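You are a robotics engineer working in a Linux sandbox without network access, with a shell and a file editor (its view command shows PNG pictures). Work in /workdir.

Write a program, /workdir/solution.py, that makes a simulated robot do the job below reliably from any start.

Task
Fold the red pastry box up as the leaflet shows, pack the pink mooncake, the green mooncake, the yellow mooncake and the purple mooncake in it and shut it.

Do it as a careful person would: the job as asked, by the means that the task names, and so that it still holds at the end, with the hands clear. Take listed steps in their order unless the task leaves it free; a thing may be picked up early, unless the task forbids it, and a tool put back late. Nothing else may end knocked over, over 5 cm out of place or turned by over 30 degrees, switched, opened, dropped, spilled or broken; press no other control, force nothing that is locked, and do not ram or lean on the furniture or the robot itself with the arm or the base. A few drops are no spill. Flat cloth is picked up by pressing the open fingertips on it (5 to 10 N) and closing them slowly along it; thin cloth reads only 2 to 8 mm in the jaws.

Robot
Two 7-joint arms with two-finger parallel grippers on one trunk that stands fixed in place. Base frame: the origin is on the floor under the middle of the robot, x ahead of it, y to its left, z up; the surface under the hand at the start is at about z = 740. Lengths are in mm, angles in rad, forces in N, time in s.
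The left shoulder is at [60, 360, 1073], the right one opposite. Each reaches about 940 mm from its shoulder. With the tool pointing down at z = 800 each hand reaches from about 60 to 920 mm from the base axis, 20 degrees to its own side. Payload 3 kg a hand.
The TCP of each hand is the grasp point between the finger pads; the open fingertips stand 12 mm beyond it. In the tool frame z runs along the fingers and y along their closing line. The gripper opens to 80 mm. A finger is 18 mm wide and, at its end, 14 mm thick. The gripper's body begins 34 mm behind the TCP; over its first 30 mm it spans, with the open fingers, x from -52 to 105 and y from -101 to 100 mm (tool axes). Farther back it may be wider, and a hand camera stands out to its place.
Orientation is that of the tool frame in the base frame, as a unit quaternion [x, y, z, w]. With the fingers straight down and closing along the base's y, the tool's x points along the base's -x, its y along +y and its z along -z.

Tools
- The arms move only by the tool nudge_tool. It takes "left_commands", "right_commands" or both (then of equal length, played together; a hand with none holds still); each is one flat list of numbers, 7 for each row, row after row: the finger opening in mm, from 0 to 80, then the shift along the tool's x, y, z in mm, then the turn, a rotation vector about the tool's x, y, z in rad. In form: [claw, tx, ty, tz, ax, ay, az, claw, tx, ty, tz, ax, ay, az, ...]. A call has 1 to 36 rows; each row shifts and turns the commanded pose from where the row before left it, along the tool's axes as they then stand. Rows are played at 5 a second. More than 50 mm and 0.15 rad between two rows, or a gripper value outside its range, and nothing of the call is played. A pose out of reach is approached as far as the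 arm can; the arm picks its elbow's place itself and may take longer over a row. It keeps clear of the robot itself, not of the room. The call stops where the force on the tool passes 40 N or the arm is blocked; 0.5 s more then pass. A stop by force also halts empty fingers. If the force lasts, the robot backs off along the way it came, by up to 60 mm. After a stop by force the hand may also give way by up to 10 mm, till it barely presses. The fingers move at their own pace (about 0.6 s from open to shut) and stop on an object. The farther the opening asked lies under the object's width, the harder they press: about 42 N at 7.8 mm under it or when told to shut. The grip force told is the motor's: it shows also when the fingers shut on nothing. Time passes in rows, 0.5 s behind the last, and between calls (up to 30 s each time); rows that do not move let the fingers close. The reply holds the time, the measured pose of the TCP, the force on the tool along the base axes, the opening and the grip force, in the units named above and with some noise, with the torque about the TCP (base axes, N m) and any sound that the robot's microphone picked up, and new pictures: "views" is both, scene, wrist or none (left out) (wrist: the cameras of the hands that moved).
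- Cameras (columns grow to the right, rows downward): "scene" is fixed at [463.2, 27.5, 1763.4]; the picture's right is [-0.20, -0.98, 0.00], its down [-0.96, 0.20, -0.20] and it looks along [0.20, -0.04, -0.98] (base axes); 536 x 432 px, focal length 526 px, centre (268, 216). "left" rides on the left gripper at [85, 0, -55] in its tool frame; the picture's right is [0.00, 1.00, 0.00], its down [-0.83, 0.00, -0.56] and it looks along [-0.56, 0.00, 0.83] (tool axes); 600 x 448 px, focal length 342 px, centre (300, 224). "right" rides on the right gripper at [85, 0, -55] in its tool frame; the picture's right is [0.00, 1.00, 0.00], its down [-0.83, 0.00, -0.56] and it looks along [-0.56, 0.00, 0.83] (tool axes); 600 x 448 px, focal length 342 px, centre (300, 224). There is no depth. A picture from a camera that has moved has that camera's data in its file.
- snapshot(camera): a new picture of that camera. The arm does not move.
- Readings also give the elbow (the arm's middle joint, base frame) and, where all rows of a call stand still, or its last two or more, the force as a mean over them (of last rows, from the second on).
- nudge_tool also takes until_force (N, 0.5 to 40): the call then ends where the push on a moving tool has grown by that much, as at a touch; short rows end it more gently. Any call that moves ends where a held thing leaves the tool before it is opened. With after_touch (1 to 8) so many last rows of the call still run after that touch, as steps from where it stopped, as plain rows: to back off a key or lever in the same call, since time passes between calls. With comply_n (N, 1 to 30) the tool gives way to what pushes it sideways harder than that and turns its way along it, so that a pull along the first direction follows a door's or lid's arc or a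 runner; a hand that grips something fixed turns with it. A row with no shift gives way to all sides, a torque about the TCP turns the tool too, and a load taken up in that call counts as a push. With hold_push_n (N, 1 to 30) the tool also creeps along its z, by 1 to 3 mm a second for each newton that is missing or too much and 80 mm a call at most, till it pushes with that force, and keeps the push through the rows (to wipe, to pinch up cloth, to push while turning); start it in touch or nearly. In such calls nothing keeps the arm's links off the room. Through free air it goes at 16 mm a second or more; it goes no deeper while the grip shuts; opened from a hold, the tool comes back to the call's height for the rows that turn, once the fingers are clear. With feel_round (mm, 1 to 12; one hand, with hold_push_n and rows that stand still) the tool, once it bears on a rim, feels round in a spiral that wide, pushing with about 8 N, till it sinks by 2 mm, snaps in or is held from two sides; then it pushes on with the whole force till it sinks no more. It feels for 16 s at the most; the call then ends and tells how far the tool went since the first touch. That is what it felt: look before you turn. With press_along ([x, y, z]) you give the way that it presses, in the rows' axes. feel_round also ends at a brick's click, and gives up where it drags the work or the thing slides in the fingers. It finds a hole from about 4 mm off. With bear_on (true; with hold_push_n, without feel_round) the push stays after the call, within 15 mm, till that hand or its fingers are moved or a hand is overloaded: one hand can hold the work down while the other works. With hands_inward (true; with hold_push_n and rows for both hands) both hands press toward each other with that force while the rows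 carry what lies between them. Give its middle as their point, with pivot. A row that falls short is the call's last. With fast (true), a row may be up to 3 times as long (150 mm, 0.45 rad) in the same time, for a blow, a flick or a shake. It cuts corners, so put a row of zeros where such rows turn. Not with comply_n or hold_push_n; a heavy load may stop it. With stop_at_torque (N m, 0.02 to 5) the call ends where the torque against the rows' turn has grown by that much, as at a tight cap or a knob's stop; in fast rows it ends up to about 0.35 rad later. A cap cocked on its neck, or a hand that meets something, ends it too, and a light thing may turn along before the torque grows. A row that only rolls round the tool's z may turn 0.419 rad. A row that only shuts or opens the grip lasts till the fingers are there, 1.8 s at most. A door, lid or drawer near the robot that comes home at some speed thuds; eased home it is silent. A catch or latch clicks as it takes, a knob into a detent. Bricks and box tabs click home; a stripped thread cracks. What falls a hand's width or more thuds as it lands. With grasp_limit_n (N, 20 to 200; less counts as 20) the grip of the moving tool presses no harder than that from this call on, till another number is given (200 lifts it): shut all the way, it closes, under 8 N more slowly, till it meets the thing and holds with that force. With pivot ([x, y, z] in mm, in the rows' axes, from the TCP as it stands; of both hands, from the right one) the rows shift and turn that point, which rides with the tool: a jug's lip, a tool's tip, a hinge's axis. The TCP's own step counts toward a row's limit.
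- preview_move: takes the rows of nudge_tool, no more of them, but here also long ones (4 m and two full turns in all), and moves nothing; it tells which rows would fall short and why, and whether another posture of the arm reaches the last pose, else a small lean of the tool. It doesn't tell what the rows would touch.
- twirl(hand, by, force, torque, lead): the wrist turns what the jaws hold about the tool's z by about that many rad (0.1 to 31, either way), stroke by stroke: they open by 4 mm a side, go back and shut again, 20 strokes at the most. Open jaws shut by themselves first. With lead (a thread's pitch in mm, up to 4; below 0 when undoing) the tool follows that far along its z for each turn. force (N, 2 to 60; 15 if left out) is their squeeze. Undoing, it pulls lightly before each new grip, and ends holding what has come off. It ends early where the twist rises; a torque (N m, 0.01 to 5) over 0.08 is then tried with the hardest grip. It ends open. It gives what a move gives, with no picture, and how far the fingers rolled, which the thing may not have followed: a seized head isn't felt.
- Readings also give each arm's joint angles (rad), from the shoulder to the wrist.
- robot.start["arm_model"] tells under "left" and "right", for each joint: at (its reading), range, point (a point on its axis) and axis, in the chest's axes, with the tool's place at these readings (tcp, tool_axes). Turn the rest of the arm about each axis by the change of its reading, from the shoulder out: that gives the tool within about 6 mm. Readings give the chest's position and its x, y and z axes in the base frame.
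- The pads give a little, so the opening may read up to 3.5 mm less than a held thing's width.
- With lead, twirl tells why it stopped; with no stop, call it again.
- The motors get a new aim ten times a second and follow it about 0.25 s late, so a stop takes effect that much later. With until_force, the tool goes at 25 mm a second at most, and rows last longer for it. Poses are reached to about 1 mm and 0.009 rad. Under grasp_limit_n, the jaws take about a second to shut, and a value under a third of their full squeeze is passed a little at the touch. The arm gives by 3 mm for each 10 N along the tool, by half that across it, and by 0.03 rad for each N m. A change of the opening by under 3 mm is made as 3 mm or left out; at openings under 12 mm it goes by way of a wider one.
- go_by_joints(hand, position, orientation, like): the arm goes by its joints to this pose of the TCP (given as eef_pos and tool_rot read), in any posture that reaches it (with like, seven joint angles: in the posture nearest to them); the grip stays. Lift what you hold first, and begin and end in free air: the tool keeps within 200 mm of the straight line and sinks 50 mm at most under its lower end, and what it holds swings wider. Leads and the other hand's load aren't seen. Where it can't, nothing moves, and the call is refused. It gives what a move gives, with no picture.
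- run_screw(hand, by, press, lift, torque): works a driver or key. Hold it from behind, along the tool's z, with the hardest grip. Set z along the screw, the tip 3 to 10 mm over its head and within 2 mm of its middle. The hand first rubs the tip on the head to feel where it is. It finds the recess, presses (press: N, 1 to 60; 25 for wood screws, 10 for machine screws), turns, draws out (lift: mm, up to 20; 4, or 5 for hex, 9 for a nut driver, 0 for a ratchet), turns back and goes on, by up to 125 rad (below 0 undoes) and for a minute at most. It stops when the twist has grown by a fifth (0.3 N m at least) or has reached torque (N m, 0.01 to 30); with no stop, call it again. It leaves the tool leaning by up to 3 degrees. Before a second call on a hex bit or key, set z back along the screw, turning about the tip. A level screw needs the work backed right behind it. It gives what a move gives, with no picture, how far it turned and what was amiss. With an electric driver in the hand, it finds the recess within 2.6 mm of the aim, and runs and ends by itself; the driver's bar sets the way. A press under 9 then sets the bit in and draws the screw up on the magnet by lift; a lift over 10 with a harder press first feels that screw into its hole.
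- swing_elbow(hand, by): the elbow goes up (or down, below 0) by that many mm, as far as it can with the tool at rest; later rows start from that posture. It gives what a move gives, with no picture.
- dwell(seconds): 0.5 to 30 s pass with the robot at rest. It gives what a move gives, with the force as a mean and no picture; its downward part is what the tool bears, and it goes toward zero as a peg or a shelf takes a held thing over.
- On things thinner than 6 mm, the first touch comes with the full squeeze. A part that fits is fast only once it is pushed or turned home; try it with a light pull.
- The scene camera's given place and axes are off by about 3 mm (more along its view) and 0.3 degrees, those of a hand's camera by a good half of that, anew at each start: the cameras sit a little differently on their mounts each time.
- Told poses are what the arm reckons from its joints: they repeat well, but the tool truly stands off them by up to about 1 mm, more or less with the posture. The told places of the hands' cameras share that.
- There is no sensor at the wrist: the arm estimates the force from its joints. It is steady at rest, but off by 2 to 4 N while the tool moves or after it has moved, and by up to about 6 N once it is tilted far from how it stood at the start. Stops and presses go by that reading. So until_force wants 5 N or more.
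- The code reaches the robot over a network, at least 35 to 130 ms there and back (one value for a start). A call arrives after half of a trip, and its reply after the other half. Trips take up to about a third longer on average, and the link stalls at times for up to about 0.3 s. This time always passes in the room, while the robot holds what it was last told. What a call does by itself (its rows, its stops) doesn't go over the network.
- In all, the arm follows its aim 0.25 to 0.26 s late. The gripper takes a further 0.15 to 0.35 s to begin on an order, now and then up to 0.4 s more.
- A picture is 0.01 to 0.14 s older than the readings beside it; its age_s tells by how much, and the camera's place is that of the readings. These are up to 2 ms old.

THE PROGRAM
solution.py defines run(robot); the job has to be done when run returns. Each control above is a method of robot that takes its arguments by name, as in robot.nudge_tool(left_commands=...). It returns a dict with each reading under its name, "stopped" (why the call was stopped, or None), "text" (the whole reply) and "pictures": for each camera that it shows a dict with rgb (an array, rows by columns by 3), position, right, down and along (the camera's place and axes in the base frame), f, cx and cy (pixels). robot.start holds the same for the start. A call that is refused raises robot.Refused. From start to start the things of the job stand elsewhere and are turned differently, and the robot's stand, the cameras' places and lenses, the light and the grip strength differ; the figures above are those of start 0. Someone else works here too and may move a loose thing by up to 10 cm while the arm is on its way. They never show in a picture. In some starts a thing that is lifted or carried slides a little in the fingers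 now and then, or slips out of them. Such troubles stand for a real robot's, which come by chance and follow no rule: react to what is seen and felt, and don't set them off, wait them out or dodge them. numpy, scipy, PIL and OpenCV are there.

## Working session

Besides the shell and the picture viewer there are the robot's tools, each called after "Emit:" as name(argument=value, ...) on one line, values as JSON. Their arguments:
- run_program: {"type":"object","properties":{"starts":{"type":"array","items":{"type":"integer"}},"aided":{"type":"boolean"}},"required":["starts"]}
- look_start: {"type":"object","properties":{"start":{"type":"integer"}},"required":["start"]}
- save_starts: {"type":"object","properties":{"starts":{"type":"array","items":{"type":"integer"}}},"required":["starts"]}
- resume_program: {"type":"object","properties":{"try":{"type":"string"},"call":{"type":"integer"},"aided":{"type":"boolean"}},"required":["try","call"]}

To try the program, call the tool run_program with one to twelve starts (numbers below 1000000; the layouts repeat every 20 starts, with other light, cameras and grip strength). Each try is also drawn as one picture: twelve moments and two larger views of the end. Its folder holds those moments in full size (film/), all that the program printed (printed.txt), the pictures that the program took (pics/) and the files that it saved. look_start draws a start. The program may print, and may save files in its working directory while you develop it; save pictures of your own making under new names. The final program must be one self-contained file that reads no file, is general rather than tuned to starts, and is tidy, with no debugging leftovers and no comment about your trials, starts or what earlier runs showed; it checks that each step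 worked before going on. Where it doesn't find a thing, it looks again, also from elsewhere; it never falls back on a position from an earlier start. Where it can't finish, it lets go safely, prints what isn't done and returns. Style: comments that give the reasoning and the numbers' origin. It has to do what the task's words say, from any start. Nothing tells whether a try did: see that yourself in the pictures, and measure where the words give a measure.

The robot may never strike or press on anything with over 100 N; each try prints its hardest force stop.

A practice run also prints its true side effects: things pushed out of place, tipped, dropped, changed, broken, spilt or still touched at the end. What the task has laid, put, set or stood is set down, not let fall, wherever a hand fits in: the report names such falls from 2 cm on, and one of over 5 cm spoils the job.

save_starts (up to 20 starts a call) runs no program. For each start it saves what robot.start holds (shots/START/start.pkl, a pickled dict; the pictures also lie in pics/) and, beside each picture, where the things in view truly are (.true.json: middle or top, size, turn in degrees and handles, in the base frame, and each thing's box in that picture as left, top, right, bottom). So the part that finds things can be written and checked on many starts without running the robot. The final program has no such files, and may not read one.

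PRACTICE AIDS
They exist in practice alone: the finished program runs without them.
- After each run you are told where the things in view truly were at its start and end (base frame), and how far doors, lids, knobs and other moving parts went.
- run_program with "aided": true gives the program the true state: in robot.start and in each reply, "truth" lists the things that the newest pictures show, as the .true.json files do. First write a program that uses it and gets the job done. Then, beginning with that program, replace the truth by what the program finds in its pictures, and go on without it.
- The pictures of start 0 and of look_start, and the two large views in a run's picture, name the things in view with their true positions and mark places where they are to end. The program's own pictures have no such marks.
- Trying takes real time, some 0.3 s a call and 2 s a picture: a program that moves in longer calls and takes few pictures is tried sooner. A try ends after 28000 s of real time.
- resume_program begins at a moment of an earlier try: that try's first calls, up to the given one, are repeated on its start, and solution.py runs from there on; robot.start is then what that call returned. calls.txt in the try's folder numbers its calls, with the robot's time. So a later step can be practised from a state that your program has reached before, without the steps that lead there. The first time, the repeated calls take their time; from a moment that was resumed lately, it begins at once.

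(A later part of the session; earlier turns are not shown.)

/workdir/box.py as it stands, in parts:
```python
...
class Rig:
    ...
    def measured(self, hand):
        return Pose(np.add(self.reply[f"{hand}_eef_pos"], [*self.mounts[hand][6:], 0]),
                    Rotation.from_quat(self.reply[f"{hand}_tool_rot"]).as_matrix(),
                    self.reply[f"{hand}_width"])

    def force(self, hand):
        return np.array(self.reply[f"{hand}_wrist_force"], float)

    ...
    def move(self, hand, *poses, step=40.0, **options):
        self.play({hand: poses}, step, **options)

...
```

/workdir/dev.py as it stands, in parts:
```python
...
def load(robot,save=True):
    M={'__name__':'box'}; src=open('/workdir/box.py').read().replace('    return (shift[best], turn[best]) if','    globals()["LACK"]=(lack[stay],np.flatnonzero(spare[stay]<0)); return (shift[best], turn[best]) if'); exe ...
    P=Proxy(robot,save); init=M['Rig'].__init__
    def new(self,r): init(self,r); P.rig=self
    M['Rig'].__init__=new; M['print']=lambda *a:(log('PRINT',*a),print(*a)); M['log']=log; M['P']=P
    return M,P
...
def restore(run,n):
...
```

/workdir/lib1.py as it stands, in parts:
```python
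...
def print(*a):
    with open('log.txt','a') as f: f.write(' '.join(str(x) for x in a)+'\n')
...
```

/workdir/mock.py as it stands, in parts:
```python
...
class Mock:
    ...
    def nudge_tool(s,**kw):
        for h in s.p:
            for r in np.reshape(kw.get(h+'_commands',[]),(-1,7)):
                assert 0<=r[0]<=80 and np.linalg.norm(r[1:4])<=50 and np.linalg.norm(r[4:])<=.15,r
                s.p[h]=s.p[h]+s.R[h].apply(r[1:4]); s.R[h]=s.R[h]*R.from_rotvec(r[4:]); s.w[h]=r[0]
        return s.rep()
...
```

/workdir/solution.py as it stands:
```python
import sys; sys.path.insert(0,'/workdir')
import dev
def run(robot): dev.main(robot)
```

```bash
cd /workdir && W=200 ./st 082_start110 15 22; echo -----; grep -n "STEP 13" -A42 runs/082_start117/log.txt | cut -c1-170
```

```text
/workdir/runs/082_start110
STEP 15 the back wall call 489
490 travel<overview:624 t907 l e-1,0,0 F0,-1,1 r e1,0,1 F-1,0,0 | 
FIT moved 0.1 err 0.2,-1.0,0.2 back wall -0(0)
493 travel<back_wall:624 t914 l e1,0,1 F1,-1,1 r e-1,1,0 F0,0,0 | 
494 pinch<back_wall:646 t915 l e-1,0,0 F0,-1,1 w2.9/26.0 | 
495 back_wall:1385 t917 l e0,0,7 F-2,1,25 w2.9/25.9 | 
496 pinch<back_wall:646 t919 (l e1,0,7 F-2,-1,24 r e0,1,1 F1,0,2 w2.9/26.3 | rW=90
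497 back_wall:1387 t923 (l e1,0,7 F1,0,23 r e1,0,1 F0,-1,-8 w2.9/25.5 | LID=-12 BW=59 box=514,213,751,180,t0
498 dwell<back_wall:551 t926 (l e1,0,7 F1,0,24 | 
499 back_wall:1389 t927 (l e1,0,6 F1,-1,23 r e0,0,1 F-1,-1,0 | LID=-2 BW=16
500 back_wall:1390 t928 (l e1,0,6 F1,-1,22 r e1,0,-17 F0,1,0 | 
PRINT the back wall: the right hand did not get where it was sent
501 let_go:1482 t930 l e-1,0,0 F2,1,0 | 
502 let_go:1483 t932 l e-1,0,0 F1,0,0 | 
503 let_go:1482 t933 r e1,0,-1 F0,1,0 | 
504 let_go:1483 t934 r e1,0,-1 F0,1,0 | 
505 travel<overview:624 t938 l e-2,-1,1 F2,1,0 r e0,-1,0 F1,-1,0 | 
FIT moved 1.2 err 0.1,-0.6,0.3 back wall 14(16)
508 travel<back_wall:624 t944 l e-2,-1,0 F2,0,0 r e0,1,0 F0,0,0 | 
509 pinch<back_wall:646 t947 l e-1,0,-1 F0,0,1 w2.9/26.3 | box=512,213,750,180,t0
510 back_wall:1385 t948 l e0,-1,5 F-5,-4,20 w2.9/25.9 | 
511 pinch<back_wall:646 t950 (l e0,0,5 F-3,-4,18 r e1,0,1 F-1,0,0 w2.9/25.8 | pi=537,241,763,t0
-----
414:STEP 13 packing the yellow mooncake call 347
415-348 travel<overview:624 t671 l e0,1,0 F-1,1,1 r e0,0,0 F-1,0,-1 | 
416-349 overview<seek:868 t0 left | 
417-350 overview<seek:868 t0 right | 
418-FIT moved 0.3 err 0.7,-1.1,0.2 
419-351 travel<pick:624 t675 r e0,-1,0 F-1,0,-1 | 
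420-352 travel<pick:624 t678 l e1,-1,-1 F1,0,1 | 
421-353 pick<pack:1267 t0 left | 
422-354 travel<pick:624 t680 l e0,0,0 F0,1,0 | 
423-355 pick<pack:1267 t0 left | 
424-356 pick<pack:1277 t683 l e0,0,0 F0,1,1 | 
425-357 pick<pack:1282 t684 l e0,0,0 F-1,2,0 | 
426-358 pick<pack:1282 t686 l e0,0,0 F0,2,-1 | 
427-359 pick<pack:1282 t688 l e0,0,0 F0,2,-1 | 
428-360 pick<pack:1282 t689 l e0,0,0 F0,1,0 | 
429-361 pick<pack:1282 t691 l e0,0,0 F0,1,-1 | 
430-362 pick<pack:1282 t693 l e0,0,0 F0,1,-1 | 
431-363 pick<pack:1282 t694 l e0,0,0 F0,1,-1 | 
432-364 pick<pack:1282 t696 l e0,0,0 F0,1,-1 | 
433-365 pick<pack:1282 t697 l e0,0,0 F0,1,-1 | 
434-366 pick<pack:1282 t699 l e0,0,0 F0,1,-1 | 
435-367 pick<pack:1282 t701 l e0,0,0 F0,2,0 w45.6/0.7 | 
436-368 pick<pack:1282 t702 l e0,0,0 F0,2,-1 | 
437-369 pick<pack:1282 t704 l e0,0,0 F0,2,-1 w45.1/1.4 | 
438-370 pick<pack:1282 t706 l e0,0,0 F0,1,-1 | 
439-371 pick<pack:1282 t707 l e0,0,0 F0,1,-1 w44.7/1.7 | 
440-372 pick<pack:1282 t709 l e0,0,0 F-1,1,-1 | 
441-373 pick<pack:1282 t710 l e0,0,0 F0,1,-1 | 
442-374 pick<pack:1282 t712 l e0,0,0 F0,1,-1 w43.9/0.9 | 
443-375 pick<pack:1282 t713 l e0,0,0 F0,2,-1 w43.5/1.9 | 
444-376 pick<pack:1282 t715 l e0,0,0 F0,2,-1 w43.0/1.7 | 
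445-377 pick<pack:1282 t717 l e0,0,0 F0,1,-1 w43.0/2.1 | 
446-378 pick<pack:1285 t718 l e0,0,-1 F0,2,-2 | 
447-379 pick<pack:1288 t719 l e0,0,0 F1,2,-1 | 
448-380 pick<pack:1282 t721 l e0,0,0 F1,2,-1 w42.8/2.3 | 
449-381 pick<pack:1285 t722 l e0,0,-1 F0,1,-2 w42.8/2.8 | ye=628,222,766,t0
450-382 pick<pack:1293 t724 l e0,1,-1 F0,2,-2 w42.8/1.8 | ye=628,223,823,t0
451-383 check_held<pick:1299 t0 left | 
452-384 travel<pack:624 t727 l e1,0,1 F1,1,-1 w42.8/2.0 | ye=452,45,825,t0
453-385 check_held<pack:1299 t0 left | 
454-386 pack:1334 t0 scene | 
455-FIT moved 1.4 err -0.0,0.2,-0.1 
456-387 set_down<pack:1311 t730 l e1,1,-1 F1,2,1 w42.8/2.0 | ye=452,45,773,t0
```

```bash
cd /workdir && for d in runs/0[5-8]*; do if [ -f $d/log.txt ]; then n=$(grep -c "feel_edge<" $d/log.txt); s=$(grep "^[0-9]* feel_edge<" $d/log.txt | grep -c "passed its limit"); w=$(grep "^[0-9]* feel_edge<" $d/log.txt | grep -c " w[0-9]"); [ $n -gt 0 ] && echo -n "${d#runs/}:$n/$s/$w "; fi; done; echo; sed -n 17,24p runs/082_start112/calls.txt | cut -c1-600; ls runs/082_start112 | grep -v pkl
```

```text
056_start3:11/0/0 057_start3:10/0/0 058_start3:12/0/0 061_start0:27/0/0 061_start5:30/0/0 061_start9:27/0/0 070_start5:19/0/0 070_start9:17/0/0 071_start0:17/0/0 071_start1:19/0/0 071_start2:22/0/0 071_start4:20/0/0 074_start13:20/0/0 074_start14:23/0/0 074_start19:21/0/0 074_start6:21/0/0 074_start7:20/0/0 074_start8:21/0/0 076_start110:15/1/1 076_start111:21/0/0 076_start112:23/1/1 076_start115:20/0/0 076_start117:17/0/0 082_start110:28/4/1 082_start111:22/1/0 082_start112:26/3/2 082_start117:19/0/0 
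17 28.9 s nudge_tool
18 29.1 s snapshot
19 32.7 s nudge_tool
20 34.2 s nudge_tool
21 35.7 s nudge_tool
22 38.3 s nudge_tool
23 39.7 s nudge_tool
24 42.4 s nudge_tool
calls.txt
film
film.png
log.txt
pics
printed.txt
solution.py
```

```bash
cd /workdir && cat src/a_model.py | sed -n 1,188p
```

```text
"""Fold the red pastry box, pack the four mooncakes in it and shut it.

Lengths are in mm, forces in N and angles in degrees unless a name says otherwise.

Most places are given in the box's frame: its origin lies on the board under the middle of the
box's floor, u runs across the blank away from the robot, v along it toward the lid, z up.  The
hand on the lid's side is the "rear" hand, the other one the "front" hand.  As a rule one hand
holds the card down while the other folds it.
"""
from collections import namedtuple
from contextlib import suppress
from functools import partial

import cv2
import numpy as np
from scipy.spatial import cKDTree
from scipy.spatial.transform import Rotation

HANDS = ("left", "right")
CAKES = ("pink", "green", "yellow", "purple")
Z = np.array([0.0, 0.0, 1.0])

# The room: the task gives the table's height, the rest is the size of the things on it.
TABLE_Z = 740.0
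BOARD_Z = 749.0
BOARD_HALF = np.array([160.0, 380.0])
CAKE_RADIUS, CAKE_HEIGHT = 23.5, 22.0
CARD = 3.0
LEAFLET_HALF, LEAFLET_HEIGHT, LEAFLET_SLOPE = 210.0, 265.0, 0.51  # an A3 sheet that leans back by 27

# The gripper, from the robot's description: the tips stand 12 beyond the TCP, and a finger is 18
# wide and, pad included, 13.5 thick at its tip.
TIP, FINGER_HALF, FINGER = 12.0, 9.0, 13.5
SHOULDER = {"left": np.array([60.0, 360.0, 1073.0]), "right": np.array([60.0, -360.0, 1073.0])}
# The arm gives 3 mm for 10 N along the tool; pads and card add a little.
STIFFNESS = 2.6
# The lightest grip on offer.  It holds card well, and lets it slide in the jaws at some 25 N.
CARD_GRIP, NO_GRIP_LIMIT = 20.0, 200.0


class Trouble(Exception):
    """Something that keeps the present step from being finished."""


def sin(degrees):
    return np.sin(np.radians(degrees))


def cos(degrees):
    return np.cos(np.radians(degrees))


def unit(vector):
    return np.asarray(vector, float) / np.linalg.norm(vector)


def turned(rotvec_rad):
    return Rotation.from_rotvec(np.asarray(rotvec_rad, float)).as_matrix()


def turn_between(first, second):
    """The rotation vector (rad, in the first one's axes) from one orientation to another."""
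    return Rotation.from_matrix(first.T @ second).as_rotvec()


def wrapped(degrees):
    return (degrees + 180) % 360 - 180


def pointing_down(toward_camera):
    """The tool's axes with the fingers straight down and the camera on the given side."""
    x = unit(toward_camera)
    return np.column_stack([x, np.cross(-Z, x), -Z])


# ----------------------------------------------------------------------------------- the blank

Panel = namedtuple("Panel", "parent hinge outward outline")
Pose = namedtuple("Pose", "p R w")  # the TCP, the tool's axes and the opening

# The blank's creases and lengths, measured on its outline.
SIDE_U, WALL = 76.5, 53.0
EAR_V = 78.3
END_V = 81.5
INNER_END_V = -192.0
LID_V, LID = 134.7, 153.0
FLAP_V, FLAP = 287.6, 43.4
WING_U, WING = 72.0, 43.0
RIM = WALL + 1.5


def blank_panels():
    """Each panel with its parent, a point of its crease, the way it extends, and its outline."""
    def strip(half, v0, v1):
        return [(-half, v0), (half, v0), (half, v1), (-half, v1)]

    panels = {
        "floor": Panel(None, None, None, strip(SIDE_U, -END_V, END_V)),
        "front wall": Panel("floor", (0, -END_V), (0, -1), strip(77.5, -134.5, -END_V)),
        "wall top": Panel("front wall", (0, -134.5), (0, -1), strip(74, -141.3, -134.5)),
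        "inner wall": Panel("wall top", (0, -141.3), (0, -1),
                            [(-70.7, -191.7), (70.7, -191.7), (74, -141.3), (-74, -141.3)]),
        "back wall": Panel("floor", (0, END_V), (0, 1), strip(77.5, END_V, LID_V)),
        "lid": Panel("back wall", (0, LID_V), (0, 1), strip(72.5, LID_V, FLAP_V)),
        "flap": Panel("lid", (0, FLAP_V), (0, 1),
                      [(-67, FLAP_V), (67, FLAP_V), (55.5, 331.7), (-55.5, 331.7)]),
    }
    wall = [(SIDE_U, -79), (129.6, -79), (129.6, 79), (SIDE_U, 79)]
    ear = [(80, EAR_V), (127.3, EAR_V), (127.3, 118), (117, 137.6), (80, 137.6)]
    wing = [(WING_U, 141), (84.3, 146), (95, 156), (106.7, 172.7), (116.5, 192), (116.7, 263),
            (WING_U, 281)]
    for side, s in (("near", -1), ("far", 1)):
        panels[f"{side} wall"] = Panel("floor", (s * SIDE_U, 0), (s, 0),
                                       [(s * u, v) for u, v in wall])
        panels[f"{side} wing"] = Panel("lid", (s * WING_U, 0), (s, 0),
                                       [(s * u, v) for u, v in wing])
        for end, e in (("front", -1), ("back", 1)):
            panels[f"{side} {end} ear"] = Panel(f"{side} wall", (0, e * EAR_V), (0, e),
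                                                [(s * u, e * v) for u, v in ear])
    return panels


PANELS = blank_panels()
CREASES = [name for name, panel in PANELS.items() if panel.parent]
SLABS = {name: np.array([(u, v, z) for z in (0, CARD) for u, v in panel.outline], float)
         for name, panel in PANELS.items()}
SIDE_NAME = {-1: "near", 1: "far"}


class Frame:
    """A frame on the board: its origin, and the heading of its v axis in the base frame."""

    def __init__(self, x, y, heading):
        self.place = np.array([x, y, heading], float)
        self.origin = np.array([x, y, BOARD_Z])
        self.v = np.array([cos(heading), sin(heading), 0.0])
        self.u = np.cross(self.v, Z) * (1 if self.v[1] > 0 else -1)
        self.axes = np.array([self.u, self.v, Z])

    def way(self, u, v, z=0.0):
        return np.array([u, v, z]) @ self.axes

    def point(self, u, v, z=0.0):
        return self.origin + self.way(u, v, z)

    def local(self, points):
        return (np.asarray(points) - self.origin) @ self.axes.T


class Box(Frame):
    """The box's place and the angles of its creases (0 is flat)."""

    def __init__(self, x, y, heading, angles=None):
        super().__init__(x, y, heading)
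        self.angles = dict(angles or dict.fromkeys(CREASES, 0.0))
        self.rear, self.front = HANDS if self.v[1] > 0 else HANDS[::-1]

    def folded(self, angles):
        return Box(*self.place, {**self.angles, **angles})

    def shape(self):
        """The corners of every panel, in the box's frame."""
        moves, corners = {None: (np.eye(3), np.zeros(3))}, {}
        for name, panel in PANELS.items():
            R, t = moves[panel.parent]
            if panel.parent:
                out, angle = np.array([*panel.outward, 0.0]), self.angles[name]
                hinge = np.array([*panel.hinge, CARD / 2])
                fold = (np.eye(3) + (cos(angle) - 1) * (np.outer(out, out) + np.outer(Z, Z))
                        + sin(angle) * (np.outer(Z, out) - np.outer(out, Z)))
                R, t = R @ fold, t + R @ (hinge - fold @ hinge)
            moves[name] = R, t
            corners[name] = SLABS[name] @ R.T + t
        return corners

    def corners(self):
        """The corners of every panel, in the base frame."""
        return [self.origin + c @ self.axes for c in self.shape().values()]

    def tool(self, camera, lean=(0, 0)):
        """The tool's axes, fingers down: its camera toward (u, v), its wrist leant to (u, v)."""
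        return turned(np.radians(np.cross(Z, self.way(*lean)))) @ pointing_down(self.way(*camera))

    def pose(self, place, R, w=0.0, at=(0, 0, TIP)):
        """The pose that puts the tool's point `at` on the box's point `place`."""
        return Pose(self.point(*place) - R @ np.array(at, float), R, w)
```

```bash
cd /workdir && for d in runs/074* runs/082*; do echo $d; grep -E " w([4-9]|[12][0-9])\.[0-9]/[0-1]\.[0-9]" $d/log.txt | cut -c1-110 | head -6; done; grep -n "feel_edge<" -B1 runs/082_start110/log.txt | grep -B2 "passed" | cut -c1-120; diff <(sed -n '/^class Rig/,/^# -----.* planning/p' runs/075_start110/solution.py) <(sed -n '/^class Rig/,/^# -----.* planning/p' box.py) | head -70; cat runs/078_start111/solution.py; cat runs/078_start111/printed.txt | head -40
```

```text
runs/074_start13
41 travel<feel_edge:617 t83 l e0,1,-1 F1,1,-1 w9.3/0.1 (r e3,0,12 F4,0,28 | 
54 travel<side_panel:617 t116 l e0,0,0 F0,0,0 w15.0/0.0 (r e1,1,11 F-2,-1,31 | lS=17
73 ears:1046 t162 l e0,1,0 F-2,3,-1 w4.0/0.8 (r e1,0,8 F-2,-1,18 | lFE=144
98 ears:1045 t222 (l e3,-1,9 F-2,0,17 r e-1,-1,1 F-2,-1,-2 w25.5/0.2 | 
99 ears:1046 t227 (l e3,-1,9 F-2,1,17 r e0,0,0 F-4,0,0 w4.0/1.3 | lBE=144 lS=88
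106 ears:1045 t244 (l e3,-1,9 F-1,1,17 r e-1,0,0 F-1,0,-1 w26.2/0.1 | 
runs/074_start14
30 travel<feel_edge:617 t48 l e1,1,-1 F-2,0,0 w10.4/0.1 (r e3,-1,12 F2,0,26 | 
52 travel<feel_edge:617 t96 l e0,1,1 F0,2,1 w10.1/0.0 (r e3,-1,12 F4,0,25 | 
76 ears:1045 t146 l e0,2,1 F1,-1,0 w25.5/0.1 (r e1,0,9 F-2,-2,18 | 
103 ears:1045 t211 (l e1,1,9 F-3,2,19 r e-1,-2,0 F1,-1,0 w26.6/0.1 | 
111 ears:1045 t233 (l e2,0,9 F-1,0,17 r e0,-1,0 F1,-1,-2 w26.6/0.0 | 
124 front_wall:1078 t265 r e0,-1,0 F3,2,0 w11.2/0.4 | 
runs/074_start19
93 ears:1046 t200 (l e2,2,8 F-2,-1,20 r e0,-1,0 F0,2,-1 w4.6/1.2 | rFE=143 rS=86
101 ears:1046 t221 (l e3,2,8 F-1,-1,19 r e1,-2,0 F0,0,0 w4.7/1.3 | lFE=142 lS=87
128 ears:1046 t287 l e1,2,1 F0,1,2 w4.6/1.1 | lBE=135 box=515,64,751,354,t0
runs/074_start6
63 travel<side_panel:617 t131 (l e3,0,13 F-3,2,26 r e0,0,1 F-2,1,1 w11.5/0.0 | rS=17
81 ears:1045 t172 (l e2,-1,8 F-2,2,16 r e-1,0,0 F-1,0,1 w6.4/0.1 | 
90 ears:1046 t203 (l e3,-1,8 F1,0,14 r e0,0,0 F0,1,0 w4.2/1.8 | lFE=144 box=620,-75,751,359,t0
107 ears:1045 t237 l e0,0,0 F0,0,0 w26.6/0.1 (r e1,0,8 F-3,0,19 | 
108 ears:1046 t243 l e1,0,0 F0,1,0 w4.5/0.9 (r e1,0,8 F-2,0,18 | rBE=144
116 ears:1046 t264 l e1,0,0 F0,1,-1 w4.2/1.4 (r e1,0,8 F-2,0,18 | lBE=144
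runs/074_start7
75 ears:1046 t155 l e1,0,-1 F-2,2,-1 w4.4/0.9 (r e1,1,8 F-2,-1,17 | lFE=144
100 ears:1045 t214 (l e1,-1,8 F-4,1,21 r e0,0,1 F2,-1,2 w4.2/1.2 | 
108 ears:1045 t236 (l e1,-1,8 F-2,-1,20 r e0,1,1 F0,-1,2 w4.2/1.0 | 
109 ears:1046 t241 (l e1,-1,8 F-2,-1,20 r e1,1,0 F0,-2,1 w4.2/1.3 | rBE=144
runs/074_start8
19 travel<feel_edge:617 t33 l e0,-1,0 F1,1,0 w24.1/0.1 (r e3,2,14 F1,1,26 | 
40 travel<feel_edge:617 t82 l e0,0,-2 F2,0,1 w20.8/0.7 (r e3,2,13 F1,-1,26 | 
72 ears:1046 t165 l e2,0,1 F1,-1,1 w4.3/1.0 (r e2,2,9 F0,0,16 | rFE=143 rS=87
98 ears:1045 t216 (l e1,0,8 F-3,0,20 r e-1,1,0 F0,1,0 w29.0/0.1 | 
107 ears:1046 t246 (l e2,0,8 F0,-1,20 r e1,0,1 F0,1,2 w4.0/1.3 | rBE=143
119 front_wall:1078 t272 r e1,1,1 F0,2,0 w13.2/0.1 | 
runs/082_start110
51 feel_edge<prise:959 t89 l e-4,0,0 F1,1,1 w6.8/1.5 stopped in row 6 (left hand)=the force on the tool passed
119 ears:1066 t232 l e-1,0,1 F-1,-1,-1 w4.3/1.9 (r e2,2,8 F-2,0,17 | lFE=142
127 ears:1066 t258 l e0,-1,1 F2,-1,0 w5.8/0.1 (r e2,2,8 F0,0,16 | rFE=143 rS=85
144 ears:1065 t291 (l e1,0,7 F-2,-2,18 r e1,0,0 F0,1,0 w4.3/1.2 | 
runs/082_start111
140 ears:1066 t307 (l e3,0,8 F-1,0,18 r e0,-1,-1 F2,1,-2 w4.0/0.6 | rBE=143 rS=88
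runs/082_start112
20 feel_edge<prise:949 t34 l e-1,0,2 F-2,0,1 w10.1/0.0 stopped in row 4 (left hand)=the force on the tool pass
35 feel_edge<prise:959 t62 l e-7,-1,1 F0,0,0 w9.0/0.1 stopped in row 4 (left hand)=the force on the tool passe
110 ears:1066 t222 l e-1,0,0 F-2,1,-1 w4.3/1.5 (r e2,2,8 F-2,-2,19 | lFE=143
118 ears:1066 t247 l e0,-1,0 F0,1,1 w4.3/0.6 (r e2,2,8 F-1,-2,18 | rFE=145 rS=86
143 ears:1065 t303 (l e0,-1,8 F0,0,19 r e1,1,0 F-3,0,0 w4.3/1.6 | 
144 ears:1066 t309 (l e0,-1,8 F0,-1,20 r e2,0,0 F-2,-3,0 w4.3/1.5 | rBE=143
runs/082_start117
65 ears:1065 t129 l e1,-1,0 F0,1,0 w4.0/1.1 (r e1,0,8 F-3,0,19 | 
91 ears:1065 t188 (l e1,-1,7 F-2,0,20 r e0,0,0 F0,0,1 w4.2/0.9 | lS=88
92 ears:1066 t194 (l e1,-1,7 F-2,0,20 r e0,1,0 F-2,0,1 w4.4/1.3 | lBE=143
100 ears:1066 t217 (l e2,-1,7 F-1,2,20 r e1,-1,0 F0,0,2 w4.2/1.3 | rBE=144
167 set_back_ears:1178 t335 (l e1,0,8 F-2,1,22 r e-1,0,0 F2,-1,0 w19.9/0.6 | rBE=160
25-19 travel<feel_edge:624 t32 l e0,-1,0 F0,1,1 (r e4,2,13 F4,1,25 | 
26:20 feel_edge<prise:949 t33 l e0,-1,2 F-2,0,5 (r e4,2,13 F4,1,24 | 
27:21 feel_edge<prise:959 t34 l e-7,0,1 F0,0,1 stopped in row 4 (left hand)=the force on the tool passed its limit at 40
--
44-34 travel<feel_edge:624 t59 l e0,0,0 F1,-1,1 (r e4,2,13 F3,1,24 | 
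45:35 feel_edge<prise:949 t61 l e-1,0,2 F0,1,3 (r e4,2,13 F3,1,24 | 
46:36 feel_edge<prise:959 t62 l e-10,1,1 F-1,0,0 stopped in row 4 (left hand)=the force on the tool passed its limit at 
--
63-49 travel<feel_edge:624 t86 l e-2,0,1 F0,1,1 (r e3,2,13 F1,0,26 | 
64:50 feel_edge<prise:949 t88 l e-1,0,2 F-1,-1,6 (r e3,2,13 F2,0,26 | 
65:51 feel_edge<prise:959 t89 l e-4,0,0 F1,1,1 w6.8/1.5 stopped in row 6 (left hand)=the force on the tool passed its li
--
304-250 travel<feel_edge:624 t494 l e-2,0,0 F1,-1,2 (r e4,1,11 F0,0,28 | 
305:251 feel_edge<prise:949 t496 l e-1,0,2 F1,0,6 (r e4,1,11 F1,0,28 | 
306:252 feel_edge<prise:959 t497 l e-7,0,0 F0,-1,0 stopped in row 4 (left hand)=the force on the tool passed its limit a
5c5
<         self.robot, self.reply, self.heard, self.grip = robot, robot.start, "", CARD_GRIP
---
>         self.robot, self.reply, self.heard = robot, robot.start, ""
21,23d20
<     def still_closing(self, hand):
<         return self.measured(hand).w > self.aim[hand].w + 2.5 and self.squeeze(hand) < 1
< 
54c51
<         rows, waits = self.steps(paths, step), 0
---
>         rows = self.steps(paths, step)
64c61
<                 self.reply = self.robot.nudge_tool(**commands, **options, grasp_limit_n=self.grip)
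---
>                 self.reply = self.robot.nudge_tool(**commands, **options)
81,83c78,82
<             # Under a grip limit the jaws may close at only 20 mm a second; they get time to arrive.
<             if not rows and waits < 4 and any(map(self.still_closing, paths)):
<                 rows, waits = [{h: self.aim[h] for h in paths}] * 5, waits + 1
---
>             for h in paths:
>                 # A lag that no force explains means that the arm could not go there.
>                 if np.linalg.norm(self.give(h)) > 8 + np.linalg.norm(self.force(h)) / 1.5:
>                     self.settle(h)
>                     raise Trouble(f"the {h} hand did not get where it was sent")
96a96,97
>             # In free air the measured pose is the commanded one: this drops the reckoning's drift.
>             self.settle(hand)
104,106c105,106
<                                     for k in (1 / 3, 2 / 3, 1)]
<         self.play(paths, step=30)
<         self.play({hand: [goal] * 2 for hand, goal in goals.items()}, step=30)
---
>                                     for k in (1 / 3, 2 / 3, 1)] + [goal] * 2
>         self.play(paths, step=30, grasp_limit_n=NO_GRIP_LIMIT)
108,112d107
<             if (np.linalg.norm(self.give(hand)) > 8
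<                     or np.linalg.norm(turn_between(goal.R, self.measured(hand).R)) > 0.06):
<                 self.settle(hand)
<                 raise Trouble(f"the {hand} hand did not get where it was sent")
<             # In free air the measured pose is the commanded one: this drops the reckoning's drift.
113a109,111
>             if (np.linalg.norm(self.aim[hand].p - goal.p) > 8
>                     or np.linalg.norm(turn_between(goal.R, self.aim[hand].R)) > 0.06):
>                 raise Trouble(f"the {hand} hand did not get where it was sent")
125a124,138
> 
>     def pinch(self, hand, thickness=CARD):
>         """Shut the jaws lightly on card.  Under a grip limit they may take seconds to get there."""
>         for _ in range(8):
>             self.move(hand, *[self.aim[hand]._replace(w=0)] * 3, grasp_limit_n=CARD_GRIP)
>             if self.squeeze(hand) > CARD_GRIP / 2 and self.measured(hand).w < thickness + 1.5:
>                 break
>         if abs(self.measured(hand).w - thickness) > 1.5:
>             raise Trouble("the jaws did not get hold of the card")
> 
>     def unpinch(self, hand):
>         """Take the load off, since the arm would spring once the card is free, then open and rise."""
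>         self.move(hand, self.aim[hand]._replace(p=self.measured(hand).p - 0.3 * Z), step=4)
>         self.move(hand, self.aim[hand]._replace(w=24))
>         self.move(hand, self.raised(hand, 105), step=20)
import numpy as np
def run(robot):
    f=open('log.txt','w')
    def go(h,w,n=1,dz=0,az=0,**k):
        r=robot.nudge_tool(**{h+'_commands':[w,0,0,dz,0,0,az]*n},**k)
        return r[h+'_width'],r[h+'_grasp_force']
    o=[]
    for w in np.arange(47.2,44.9,-0.2):
        go('left',52); o.append('%.1f:%.1f'%(w,go('left',float(w))[0]))
    print(*o,file=f,flush=True)
    h='right'
    for k in range(9):
        o=[]
        for w in np.arange(47.6,44,-0.3):
            go(h,51); a=go(h,float(w)); o.append('%.1f:%.1f/%.1f'%(w,*a))
            if a[1]>3.5: 
                o.append('then %.1f/%.1f'%go(h,float(w),5)); break
        print(k,*[x for x in o if not x.endswith(('/0.0','/0.1','/0.2'))],file=f,flush=True)
        go(h,60); go(h,60,1,0,0.1)
```

```bash
cd /workdir && cat > t5.py <<'E'
import numpy as np
def main(robot):
    f=open('log.txt','w')
    def go(h,w,n=1,dz=0,**k):
        r=robot.nudge_tool(**{h+'_commands':[w,0,0,dz,0,0,0]*n},**k)
        return '%.1f/%.0f'%(r[h+'_width'],r[h+'_grasp_force'])
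    for h in ('left','right'):
        for name,k in (('none',{}),('200',dict(grasp_limit_n=200))):
            for rep in range(3):
                go(h,80,4,**k)
                o=[go(h,0,10,dz=(-1)**rep,**k)]
                for i in range(12): o.append(go(h,0,1,dz=(-1)**i))
                print(h,name,*o,file=f,flush=True)
E
printf "import sys; sys.path.insert(0,'/workdir')\nimport t5\ndef run(robot): t5.main(robot)\n" > solution.py
```

```text
(no output)
```

Emit:
resume_program(try="082_start112", call=0)

```text
refused: call: 1 to 503 in that try
```

Emit:
resume_program(try="082_start112", call=1)

```text
start 112: the program ran to its end; ended at 179 s after 168 calls; force stops 0; side effects: none; picture: runs/083_start112/film.png
truly, at the start (base frame, mm): red pastry box middle [480.0, 186.0, 750.0], turned 180.0 degrees; pink mooncake middle [455.0, 484.0, 757.0], turned -133.0 degrees; red pastry box inside top [480.0, 184.0, 752.0], turned 180.0 degrees; green mooncake middle [387.0, -182.0, 760.0], turned 68.0 degrees; yellow mooncake middle [649.0, 396.0, 758.0], turned 156.0 degrees; purple mooncake middle [635.0, 1.0, 760.0], turned 177.0 degrees; red pastry box wall top middle [481.0, 324.0, 750.0], turned to -0.0 degrees (shut 90.0, open 0.0); red pastry box inner wall middle [481.0, 354.0, 750.0], turned to 0.0 degrees (shut 90.0, open 0.0); red pastry box right front ear middle [377.0, 294.0, 750.0], turned to -0.0 degrees (shut 90.0, open 0.0); red pastry box front wall middle [480.0, 294.0, 750.0], turned to -0.0 degrees (shut 90.0, open 0.0); red pastry box right side middle [376.0, 187.0, 750.0], turned to -0.0 degrees (shut 90.0, open 0.0); red pastry box left front ear middle [583.0, 293.0, 750.0], turned to -0.0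 degrees (shut 90.0, open 0.0); red pastry box right lid wing middle [386.0, -28.0, 750.0], turned to 0.0 degrees (shut 90.0, open 0.0); red pastry box lid middle [478.0, -25.0, 750.0], turned to 0.0 degrees (shut 90.0, open 0.0); red pastry box lid flap middle [477.0, -123.0, 750.0], turned to 0.0 degrees (shut 90.0, open 0.0); red pastry box left side middle [583.0, 185.0, 750.0], turned to -0.0 degrees (shut 90.0, open 0.0)
truly, at the end (base frame, mm): red pastry box middle [480.0, 186.0, 750.0], turned 180.0 degrees; pink mooncake middle [455.0, 484.0, 757.0], turned -133.0 degrees; red pastry box inside top [480.0, 184.0, 752.0], turned 180.0 degrees; green mooncake middle [387.0, -182.0, 760.0], turned 68.0 degrees; yellow mooncake middle [649.0, 396.0, 758.0], turned 156.0 degrees; purple mooncake middle [635.0, 1.0, 760.0], turned 177.0 degrees; red pastry box right side middle [376.0, 187.0, 750.0], turned to -0.0 degrees (shut 90.0, open 0.0); red pastry box front wall middle [480.0, 294.0, 750.0], turned to -0.0 degrees (shut 90.0, open 0.0); red pastry box right front ear middle [377.0, 294.0, 750.0], turned to -0.0 degrees (shut 90.0, open 0.0); red pastry box wall top middle [481.0, 324.0, 750.0], turned to -0.0 degrees (shut 90.0, open 0.0); red pastry box lid flap middle [477.0, -123.0, 750.0], turned to 0.0 degrees (shut 90.0, open 0.0); red pastry box inner wall middle [481.0, 354.0, 750.0], turned to 0.0 degrees (shut 90.0, open 0.0); maple pastry board middle [479.0, 92.0, 744.0], turned -90.0 degrees; red pastry box right back ear middle [376.0, 79.0, 750.0], turned to 0.0 degrees (shut 90.0, open 0.0); red pastry box back wall middle [479.0, 78.0, 750.0], turned to -0.0 degrees (shut 90.0, open 0.0); red pastry box left side middle [583.0, 185.0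, 750.0], turned to -0.0 degrees (shut 90.0, open 0.0)
truly, parts that move: red pastry box wall top turns from 90 (shut) to 0 (open) degrees: -0 at the start, -0 to -0 on the way, -0 at the end; red pastry box inner wall turns from 90 (shut) to 0 (open) degrees: 0 at the start, 0 to 0 on the way, 0 at the end; red pastry box right front ear turns from 90 (shut) to 0 (open) degrees: -0 at the start, -0 to -0 on the way, -0 at the end; red pastry box front wall turns from 90 (shut) to 0 (open) degrees: -0 at the start, -0 to -0 on the way, -0 at the end; red pastry box right side turns from 90 (shut) to 0 (open) degrees: -0 at the start, -0 to -0 on the way, -0 at the end; red pastry box left front ear turns from 90 (shut) to 0 (open) degrees: -0 at the start, -0 to -0 on the way, -0 at the end; red pastry box right lid wing turns from 90 (shut) to 0 (open) degrees: 0 at the start, 0 to 0 on the way, 0 at the end; red pastry box lid turns from 90 (shut) to 0 (open) degrees: 0 at the start, 0 to 0 on the way, 0 at the end
```

```bash
cd /workdir && cat $(ls -d runs/* | tail -1)/log.txt
```

```text
left none 0.0/23 0.0/23 0.0/23 0.0/23 0.0/23 0.0/23 0.0/23 0.0/23 0.0/23 0.0/23 0.0/22 0.0/22 0.0/23
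left none 0.0/20 0.0/21 0.0/21 0.0/21 0.0/20 0.0/20 0.0/20 0.0/20 0.0/20 0.0/20 0.0/21 0.0/20 0.0/21
left none 0.0/22 0.0/22 0.0/23 0.0/23 0.0/22 0.0/23 0.0/23 0.0/22 0.0/22 0.0/23 0.0/22 0.0/23 0.0/22
left 200 0.0/23 0.0/23 0.0/23 0.0/22 0.0/22 0.0/23 0.0/23 0.0/23 0.0/22 0.0/23 0.0/23 0.0/22 0.0/23
left 200 0.0/23 0.0/22 0.0/23 0.0/23 0.0/22 0.0/23 0.0/23 0.0/23 0.0/23 0.0/22 0.0/23 0.0/22 0.0/23
left 200 0.0/22 0.0/22 0.0/22 0.0/22 0.0/22 0.0/22 0.0/22 0.0/22 0.0/22 0.0/22 0.0/22 0.0/22 0.0/22
right none 0.0/22 0.0/23 0.0/23 0.0/23 0.0/23 0.0/22 0.0/23 0.0/23 0.0/23 0.0/23 0.0/23 0.0/22 0.0/23
right none 0.0/23 0.0/23 0.0/23 0.0/23 0.0/23 0.0/22 0.0/22 0.0/23 0.0/22 0.0/23 0.0/23 0.0/23 0.0/23
right none 0.0/20 0.0/20 0.0/20 0.0/20 0.0/20 0.0/20 0.0/20 0.0/20 0.0/21 0.0/20 0.0/20 0.0/20 0.0/20
right 200 0.0/23 0.0/23 0.0/23 0.0/23 0.0/23 0.0/23 0.0/23 0.0/23 0.0/22 0.0/22 0.0/22 0.0/23 0.0/23
right 200 0.0/22 0.0/23 0.0/23 0.0/23 0.0/22 0.0/22 0.0/23 0.0/23 0.0/23 0.0/23 0.0/22 0.0/23 0.0/23
right 200 0.0/23 0.0/22 0.0/22 0.0/22 0.0/23 0.0/24 0.0/23 0.0/22 0.0/23 0.0/23 0.0/23 0.0/23 0.0/23
```

```bash
cd /workdir && cat > t5.py <<'E'
import numpy as np
def main(robot):
    f=open('log.txt','w')
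    h='left'
    def show(r,tag):
        b=[t for t in r.get('truth',[]) if t['name']=='red pastry box']
        print(tag,'t%.1f'%r['t'],np.round(r[h+'_eef_pos'],1),np.round(r[h+'_wrist_force']),r[h+'_width'],r[h+'_grasp_force'],np.round(r[h+'_joint angles'],3),b and b[0]['centre'],(r['stopped'] or '')[:70],r.get('heard'),file=f,flush=True)
    show(dict(robot.start,stopped=None),'start')
    for i in range(5):
        show(robot.nudge_tool(left_commands=[0,0,0,1.5,0,0,0]),i)
    for i in range(7):
        show(robot.nudge_tool(left_commands=[0,0,0,0,0,0,0]),i)
E
```

```text
(no output)
```

Emit:
resume_program(try="082_start112", call=19, aided=true)

```text
start 112: the program ran to its end; ended at 43 s after 12 calls; force stops 0; side effects: mc board is still touched; pastry box lid is still touched; picture: runs/084_start112/film.png
truly, at the start (base frame, mm): red pastry box middle [480.0, 186.0, 750.0], turned 180.0 degrees; pink mooncake middle [455.0, 484.0, 757.0], turned -133.0 degrees; red pastry box inside top [480.0, 184.0, 752.0], turned 180.0 degrees; green mooncake middle [387.0, -182.0, 760.0], turned 68.0 degrees; yellow mooncake middle [649.0, 396.0, 758.0], turned 156.0 degrees; purple mooncake middle [635.0, 1.0, 760.0], turned 177.0 degrees; red pastry box wall top middle [481.0, 324.0, 750.0], turned to -0.0 degrees (shut 90.0, open 0.0); red pastry box inner wall middle [481.0, 354.0, 750.0], turned to 0.0 degrees (shut 90.0, open 0.0); red pastry box right front ear middle [377.0, 294.0, 750.0], turned to -0.0 degrees (shut 90.0, open 0.0); red pastry box front wall middle [480.0, 294.0, 750.0], turned to -0.0 degrees (shut 90.0, open 0.0); red pastry box right side middle [376.0, 187.0, 750.0], turned to -0.0 degrees (shut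 90.0, open 0.0); red pastry box left front ear middle [583.0, 293.0, 750.0], turned to -0.0 degrees (shut 90.0, open 0.0); red pastry box right lid wing middle [386.0, -28.0, 750.0], turned to 0.0 degrees (shut 90.0, open 0.0); red pastry box lid middle [478.0, -25.0, 750.0], turned to 0.0 degrees (shut 90.0, open 0.0); red pastry box lid flap middle [477.0, -123.0, 750.0], turned to 0.0 degrees (shut 90.0, open 0.0); red pastry box left side middle [583.0, 185.0, 750.0], turned to -0.0 degrees (shut 90.0, open 0.0)
truly, at the end (base frame, mm): red pastry box middle [479.0, 186.0, 750.0], turned 180.0 degrees; pink mooncake middle [455.0, 484.0, 757.0], turned -133.0 degrees; red pastry box inside top [479.0, 184.0, 752.0], turned 180.0 degrees; yellow mooncake middle [649.0, 396.0, 758.0], turned 156.0 degrees; purple mooncake middle [635.0, 1.0, 760.0], turned 177.0 degrees; red pastry box lid middle [478.0, -25.0, 750.0], turned to 0.0 degrees (shut 90.0, open 0.0); red pastry box back wall middle [479.0, 78.0, 750.0], turned to -0.0 degrees (shut 90.0, open 0.0); red pastry box right side middle [376.0, 187.0, 750.0], turned to 0.0 degrees (shut 90.0, open 0.0); red pastry box right back ear middle [376.0, 79.0, 750.0], turned to -0.0 degrees (shut 90.0, open 0.0); maple pastry board middle [479.0, 92.0, 744.0], turned -90.0 degrees; red pastry box left lid wing middle [570.0, -29.0, 750.0], turned to 0.0 degrees (shut 90.0, open 0.0); red pastry box right lid wing middle [385.0, -28.0, 750.0], turned to 0.1 degrees (shut 90.0, open 0.0); red pastry box left back ear middle [582.0, 78.0, 750.0], turned to -0.0 degrees (shut 90.0, open 0.0); red pastry box right front ear middle [377.0, 294.0, 750.0], turned to 0.0 degrees (shut 90.0, open 0.0); red pastry box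 left side middle [583.0, 185.0, 750.0], turned to -0.0 degrees (shut 90.0, open 0.0); red pastry box front wall middle [480.0, 294.0, 750.0], turned to 0.0 degrees (shut 90.0, open 0.0)
truly, parts that move: red pastry box wall top turns from 90 (shut) to 0 (open) degrees: -0 at the start, -0 to -0 on the way, -0 at the end; red pastry box inner wall turns from 90 (shut) to 0 (open) degrees: 0 at the start, 0 to 0 on the way, 0 at the end; red pastry box right front ear turns from 90 (shut) to 0 (open) degrees: -0 at the start, -0 to -0 on the way, 0 at the end; red pastry box front wall turns from 90 (shut) to 0 (open) degrees: -0 at the start, -0 to -0 on the way, 0 at the end; red pastry box right side turns from 90 (shut) to 0 (open) degrees: -0 at the start, -0 to -0 on the way, 0 at the end; red pastry box left front ear turns from 90 (shut) to 0 (open) degrees: -0 at the start, -0 to -0 on the way, -0 at the end; red pastry box right lid wing turns from 90 (shut) to 0 (open) degrees: 0 at the start, 0 to 0.1 on the way, 0.1 at the end; red pastry box lid turns from 90 (shut) to 0 (open) degrees: 0 at the start, 0 to 0 on the way, 0 at the end
```

```bash
cd /workdir && cat $(ls -d runs/* | tail -1)/log.txt
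```

```text
start t32.7 [328.5 141.4 766. ] [-1.  0.  2.] 0.0 22.6 [ 0.604  0.278  0.016  2.833 -0.255  0.031 -0.707] [480.0, 186.0, 750.0]  None
0 t33.5 [328.6 141.6 764.6] [ 0. -2.  0.] 0.0 23.1 [ 0.607  0.284  0.012  2.831 -0.255  0.026 -0.707] [480.0, 186.0, 750.0]  None
1 t34.4 [328.1 141.9 763.5] [-1. -1.  1.] 0.0 22.9 [ 0.611  0.288  0.009  2.831 -0.257  0.023 -0.707] [480.0, 186.0, 750.0]  None
2 t35.2 [328.2 141.  761.7] [-0.  0.  2.] 0.0 22.6 [ 0.616  0.297  0.005  2.827 -0.257  0.019 -0.703] [480.0, 186.0, 750.0]  None
3 t36.1 [328.7 141.1 761.1] [-2. -1.  5.] 0.0 22.7 [ 0.616  0.298  0.005  2.826 -0.258  0.016 -0.703] [480.0, 186.0, 750.0]  None
4 t36.9 [328.7 141.1 761.1] [-2.  0.  7.] 0.0 23.1 [ 0.613  0.3    0.007  2.826 -0.258  0.016 -0.705] [480.0, 186.0, 750.0]  None
0 t37.7 [328.7 141.1 761.1] [-2.  0.  7.] 0.0 22.8 [ 0.613  0.3    0.007  2.826 -0.258  0.016 -0.705] [480.0, 186.0, 750.0]  None
1 t38.5 [328.7 141.1 761.1] [-2.  0.  7.] 0.0 23.0 [ 0.613  0.3    0.007  2.826 -0.258  0.016 -0.705] [480.0, 186.0, 750.0]  None
2 t39.4 [328.7 141.1 761.1] [-2.  0.  7.] 0.0 22.7 [ 0.613  0.3    0.007  2.826 -0.257  0.016 -0.705] [479.0, 186.0, 750.0]  None
3 t40.2 [328.7 141.1 761.1] [-2.  0.  7.] 0.0 23.4 [ 0.613  0.3    0.007  2.826 -0.257  0.016 -0.705] [479.0, 186.0, 750.0]  None
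4 t41.1 [328.7 141.1 761.1] [-2.  0.  7.] 0.0 23.2 [ 0.613  0.3    0.007  2.826 -0.257  0.016 -0.705] [479.0, 186.0, 750.0]  None
5 t41.9 [328.7 141.1 761.1] [-2.  0.  7.] 0.0 22.7 [ 0.613  0.3    0.007  2.826 -0.257  0.016 -0.705] [479.0, 186.0, 750.0]  None
6 t42.8 [328.7 141.1 761.1] [-2.  0.  7.] 0.0 22.7 [ 0.613  0.3    0.007  2.826 -0.257  0.016 -0.705] [479.0, 186.0, 750.0]  None
```

```bash
cd /workdir && cat > t5.py <<'E'
import numpy as np
def main(robot):
    f=open('log.txt','w')
    h='left'
    def show(r,tag):
        b=[t for t in r.get('truth',[]) if t['name']=='red pastry box']
        print(tag,'t%.1f'%r['t'],np.round(r[h+'_eef_pos'],1),np.round(r[h+'_wrist_force']),r[h+'_width'],r[h+'_grasp_force'],np.round(r[h+'_joint angles'],3),b and b[0]['centre'],(r['stopped'] or '')[:70],r.get('heard'),file=f,flush=True)
    show(dict(robot.start,stopped=None),'start')
    print(robot.start['text'],file=f)
    print(robot.start.get('arm_model'),file=f)
E
python3 - <<'E'
import pickle
s=pickle.load(open('/workdir/shots/0/start.pkl','rb'))
m=s['arm_model']['left']
for k,v in (m.items() if isinstance(m,dict) else enumerate(m)): print(k,v)
E
```

```text
at [0.09983, 0.04538, 0.05969, 2.15409, -0.00332, 0.94213, 0.16092]
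range [[-2.86234, 2.86234], [-1.72788, 1.72788], [-2.86234, 2.86234], [0.10472, 3.03687], [-2.86234, 2.86234], [-0.57596, 3.12414], [-3.64774, 2.07694]]
point [[60.0, 360.0, 0.0], [60.0, 360.0, 0.0], [74.3, 358.6, 315.7], [155.6, 345.5, 311.9], [510.1, 288.1, 152.9], [510.1, 288.1, 152.9], [597.0, 273.9, 45.9]]
axis [[0.0, 0.0, -1.0], [0.0996, 0.995, 0.0], [-0.0452, 0.0045, -0.999], [0.1587, 0.9873, -0.0027], [-0.7984, 0.1299, 0.588], [0.1606, 0.987, 0.0], [-0.0002, 0.0, 1.0]]
slides [False, False, False, False, False, False, False]
tcp [597.0, 273.9, -54.1]
tool_axes [[-1.0, 0.0003, -0.0002], [0.0003, 1.0, 0.0], [0.0002, 0.0, -1.0]]
```

Emit:
resume_program(try="082_start112", call=20)

```text
start 112: the program ran to its end; ended at 34 s after 0 calls; force stops 1, the hardest at 40 N; side effects: pastry box lid is still touched; picture: runs/085_start112/film.png
truly, at the start (base frame, mm): red pastry box middle [480.0, 186.0, 750.0], turned 180.0 degrees; pink mooncake middle [455.0, 484.0, 757.0], turned -133.0 degrees; red pastry box inside top [480.0, 184.0, 752.0], turned 180.0 degrees; green mooncake middle [387.0, -182.0, 760.0], turned 68.0 degrees; yellow mooncake middle [649.0, 396.0, 758.0], turned 156.0 degrees; purple mooncake middle [635.0, 1.0, 760.0], turned 177.0 degrees; red pastry box wall top middle [481.0, 324.0, 750.0], turned to -0.0 degrees (shut 90.0, open 0.0); red pastry box inner wall middle [481.0, 354.0, 750.0], turned to 0.0 degrees (shut 90.0, open 0.0); red pastry box right front ear middle [377.0, 294.0, 750.0], turned to -0.0 degrees (shut 90.0, open 0.0); red pastry box front wall middle [480.0, 294.0, 750.0], turned to -0.0 degrees (shut 90.0, open 0.0); red pastry box right side middle [376.0, 187.0, 750.0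], turned to -0.0 degrees (shut 90.0, open 0.0); red pastry box left front ear middle [583.0, 293.0, 750.0], turned to -0.0 degrees (shut 90.0, open 0.0); red pastry box right lid wing middle [386.0, -28.0, 750.0], turned to 0.0 degrees (shut 90.0, open 0.0); red pastry box lid middle [478.0, -25.0, 750.0], turned to 0.0 degrees (shut 90.0, open 0.0); red pastry box lid flap middle [477.0, -123.0, 750.0], turned to 0.0 degrees (shut 90.0, open 0.0); red pastry box left side middle [583.0, 185.0, 750.0], turned to -0.0 degrees (shut 90.0, open 0.0)
truly, at the end (base frame, mm): red pastry box middle [479.0, 185.0, 750.0], turned 180.0 degrees; pink mooncake middle [455.0, 484.0, 757.0], turned -133.0 degrees; red pastry box inside top [479.0, 184.0, 752.0], turned 180.0 degrees; yellow mooncake middle [649.0, 396.0, 758.0], turned 156.0 degrees; purple mooncake middle [635.0, 1.0, 760.0], turned 177.0 degrees; red pastry box lid middle [478.0, -26.0, 750.0], turned to 0.0 degrees (shut 90.0, open 0.0); red pastry box back wall middle [478.0, 77.0, 750.0], turned to -0.0 degrees (shut 90.0, open 0.0); red pastry box right side middle [376.0, 186.0, 750.0], turned to 0.0 degrees (shut 90.0, open 0.0); red pastry box right back ear middle [375.0, 79.0, 750.0], turned to 0.0 degrees (shut 90.0, open 0.0); maple pastry board middle [479.0, 92.0, 744.0], turned -90.0 degrees; red pastry box left lid wing middle [570.0, -30.0, 751.0], turned to 0.0 degrees (shut 90.0, open 0.0); red pastry box right lid wing middle [385.0, -29.0, 751.0], turned to 0.1 degrees (shut 90.0, open 0.0); red pastry box left back ear middle [581.0, 77.0, 750.0], turned to 0.0 degrees (shut 90.0, open 0.0); red pastry box right front ear middle [377.0, 294.0, 750.0], turned to 0.0 degrees (shut 90.0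, open 0.0); red pastry box left side middle [582.0, 185.0, 750.0], turned to 0.0 degrees (shut 90.0, open 0.0); red pastry box front wall middle [480.0, 294.0, 750.0], turned to 0.0 degrees (shut 90.0, open 0.0)
truly, parts that move: red pastry box wall top turns from 90 (shut) to 0 (open) degrees: -0 at the start, -0 to -0 on the way, -0 at the end; red pastry box inner wall turns from 90 (shut) to 0 (open) degrees: 0 at the start, 0 to 0 on the way, 0 at the end; red pastry box right front ear turns from 90 (shut) to 0 (open) degrees: -0 at the start, -0 to -0 on the way, 0 at the end; red pastry box front wall turns from 90 (shut) to 0 (open) degrees: -0 at the start, -0 to -0 on the way, 0 at the end; red pastry box right side turns from 90 (shut) to 0 (open) degrees: -0 at the start, -0 to -0 on the way, 0 at the end; red pastry box left front ear turns from 90 (shut) to 0 (open) degrees: -0 at the start, -0 to -0 on the way, -0 at the end; red pastry box right lid wing turns from 90 (shut) to 0 (open) degrees: 0 at the start, 0 to 0.1 on the way, 0.1 at the end; red pastry box lid turns from 90 (shut) to 0 (open) degrees: 0 at the start, 0 to 0 on the way, 0 at the end
```

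```bash
cd /workdir && cat $(ls -d runs/* | tail -1)/log.txt | cut -c1-400
```

```text
start t34.2 [329.4 141.9 761.2] [-2.  0.  1.] 10.1 0.0 [ 0.611  0.298  0.007  2.826 -0.257  0.017 -0.707] []  None
t: 34.2
left_eef_pos: [329.4, 141.9, 761.2]
left_tool_rot: [0.711, 0.703, 0.001, 0.0]
left_wrist_force: [-1.7, 0.1, 0.8]
left_moment: [0.01, -0.07, 0.07]
left_width: 10.1
left_grasp_force: 0.0
left_joint angles: [0.611, 0.298, 0.007, 2.826, -0.257, 0.017, -0.707]
left_elbow: [200.0, 261.0, 1351.0]
right_eef_pos: [478.3, 15.6, 766.5]
right_tool_rot: [-0.688, 0.692, 0.153, 0.154]
right_wrist_force: [-0.3, -2.0, 1.7]
right_moment: [-0.1, -0.22, 0.03]
right_width: 79.9
right_grasp_force: 0.0
right_joint angles: [0.433, 0.607, 0.333, 2.19, 1.047, 0.169, -1.902]
right_elbow: [269.9, -232.9, 1288.0]
left joints allow a turn about the tool's z of: [3.665, -3.84]
chest position: [0.1, 0.1, 1073.0]
chest axes: [[1.0, 0.0, -0.0001], [0.0, 1.0, 0.0], [0.0001, 0.0, 1.0]]
stops so far: 1, the hardest at 40 N
stopped in row 4 (left hand): the force on the tool passed its limit at 40 N (the readings are from after the stop); the commanded pose is now the measured one
{'left': {'at': [-0.00785, -0.46635, 0.07365, 2.75308, 0.04416, 0.85504, 0.0295], 'range': [[-2.86234, 2.86234], [-1.72788, 1.72788], [-2.86234, 2.86234], [0.10472, 3.03687], [-2.86234, 2.86234], [-0.57596, 3.12414], [-3.64774, 2.07694]], 'point': [[60.0, 360.0, 0.0], [60.0, 360.0, 0.0], [-82.1, 358.9, 282.3], [-8.5, 353.4, 319.3], [334.9, 339.7, 129.2], [334.9, 339.7, 129.2], [422.8, 337.2, 22.1]
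```

```bash
cd /workdir && cat > t5.py <<'E'
import numpy as np, dev
def main(robot):
    M,P=dev.load(robot,False); job=M['Job'](P); dev.restore('082_start112',19)(M,P,job)
    rig=job.rig; Pose=M['Pose']; Z=M['Z']; h='left'
    p0,R,_=rig.aim[h]
    rig.aim['right']=rig.measured('right')._replace(w=80)
    f=open('out.txt','w')
    def trial(tag,p,R,dz,slide=0):
        o=[]
        for i in range(4):
            try:
                rig.move(h,Pose(p+(6+dz)*Z,R,0),Pose(p+(6+dz)*Z,R,0),Pose(p+(6+dz)*Z,R,0),Pose(p+(6+dz)*Z,R,0))
                rig.move(h,Pose(p+(dz-1.5)*Z,R,0),step=1.7)
                o.append('%.0f'%rig.force(h)[2])
                rig.move(h,Pose(p+(dz-0.1)*Z+[8,0,0],R,0),step=1.5)
                o.append('ok')
            except M['Trouble'] as t: o.append(str(t)[:16]+str(t)[69:76])
        print(tag,o,np.round(rig.reply['left_joint angles'],2),file=f,flush=True)
    p=np.array([p0[0]-10,p0[1],761.0])
    trial('air',p,R,12)
    trial('board',p,R,0)
    trial('board y-60',p+[0,-60,0]*np.array(0)+[0,60,0],R,0)
E
```

```text
(no output)
```

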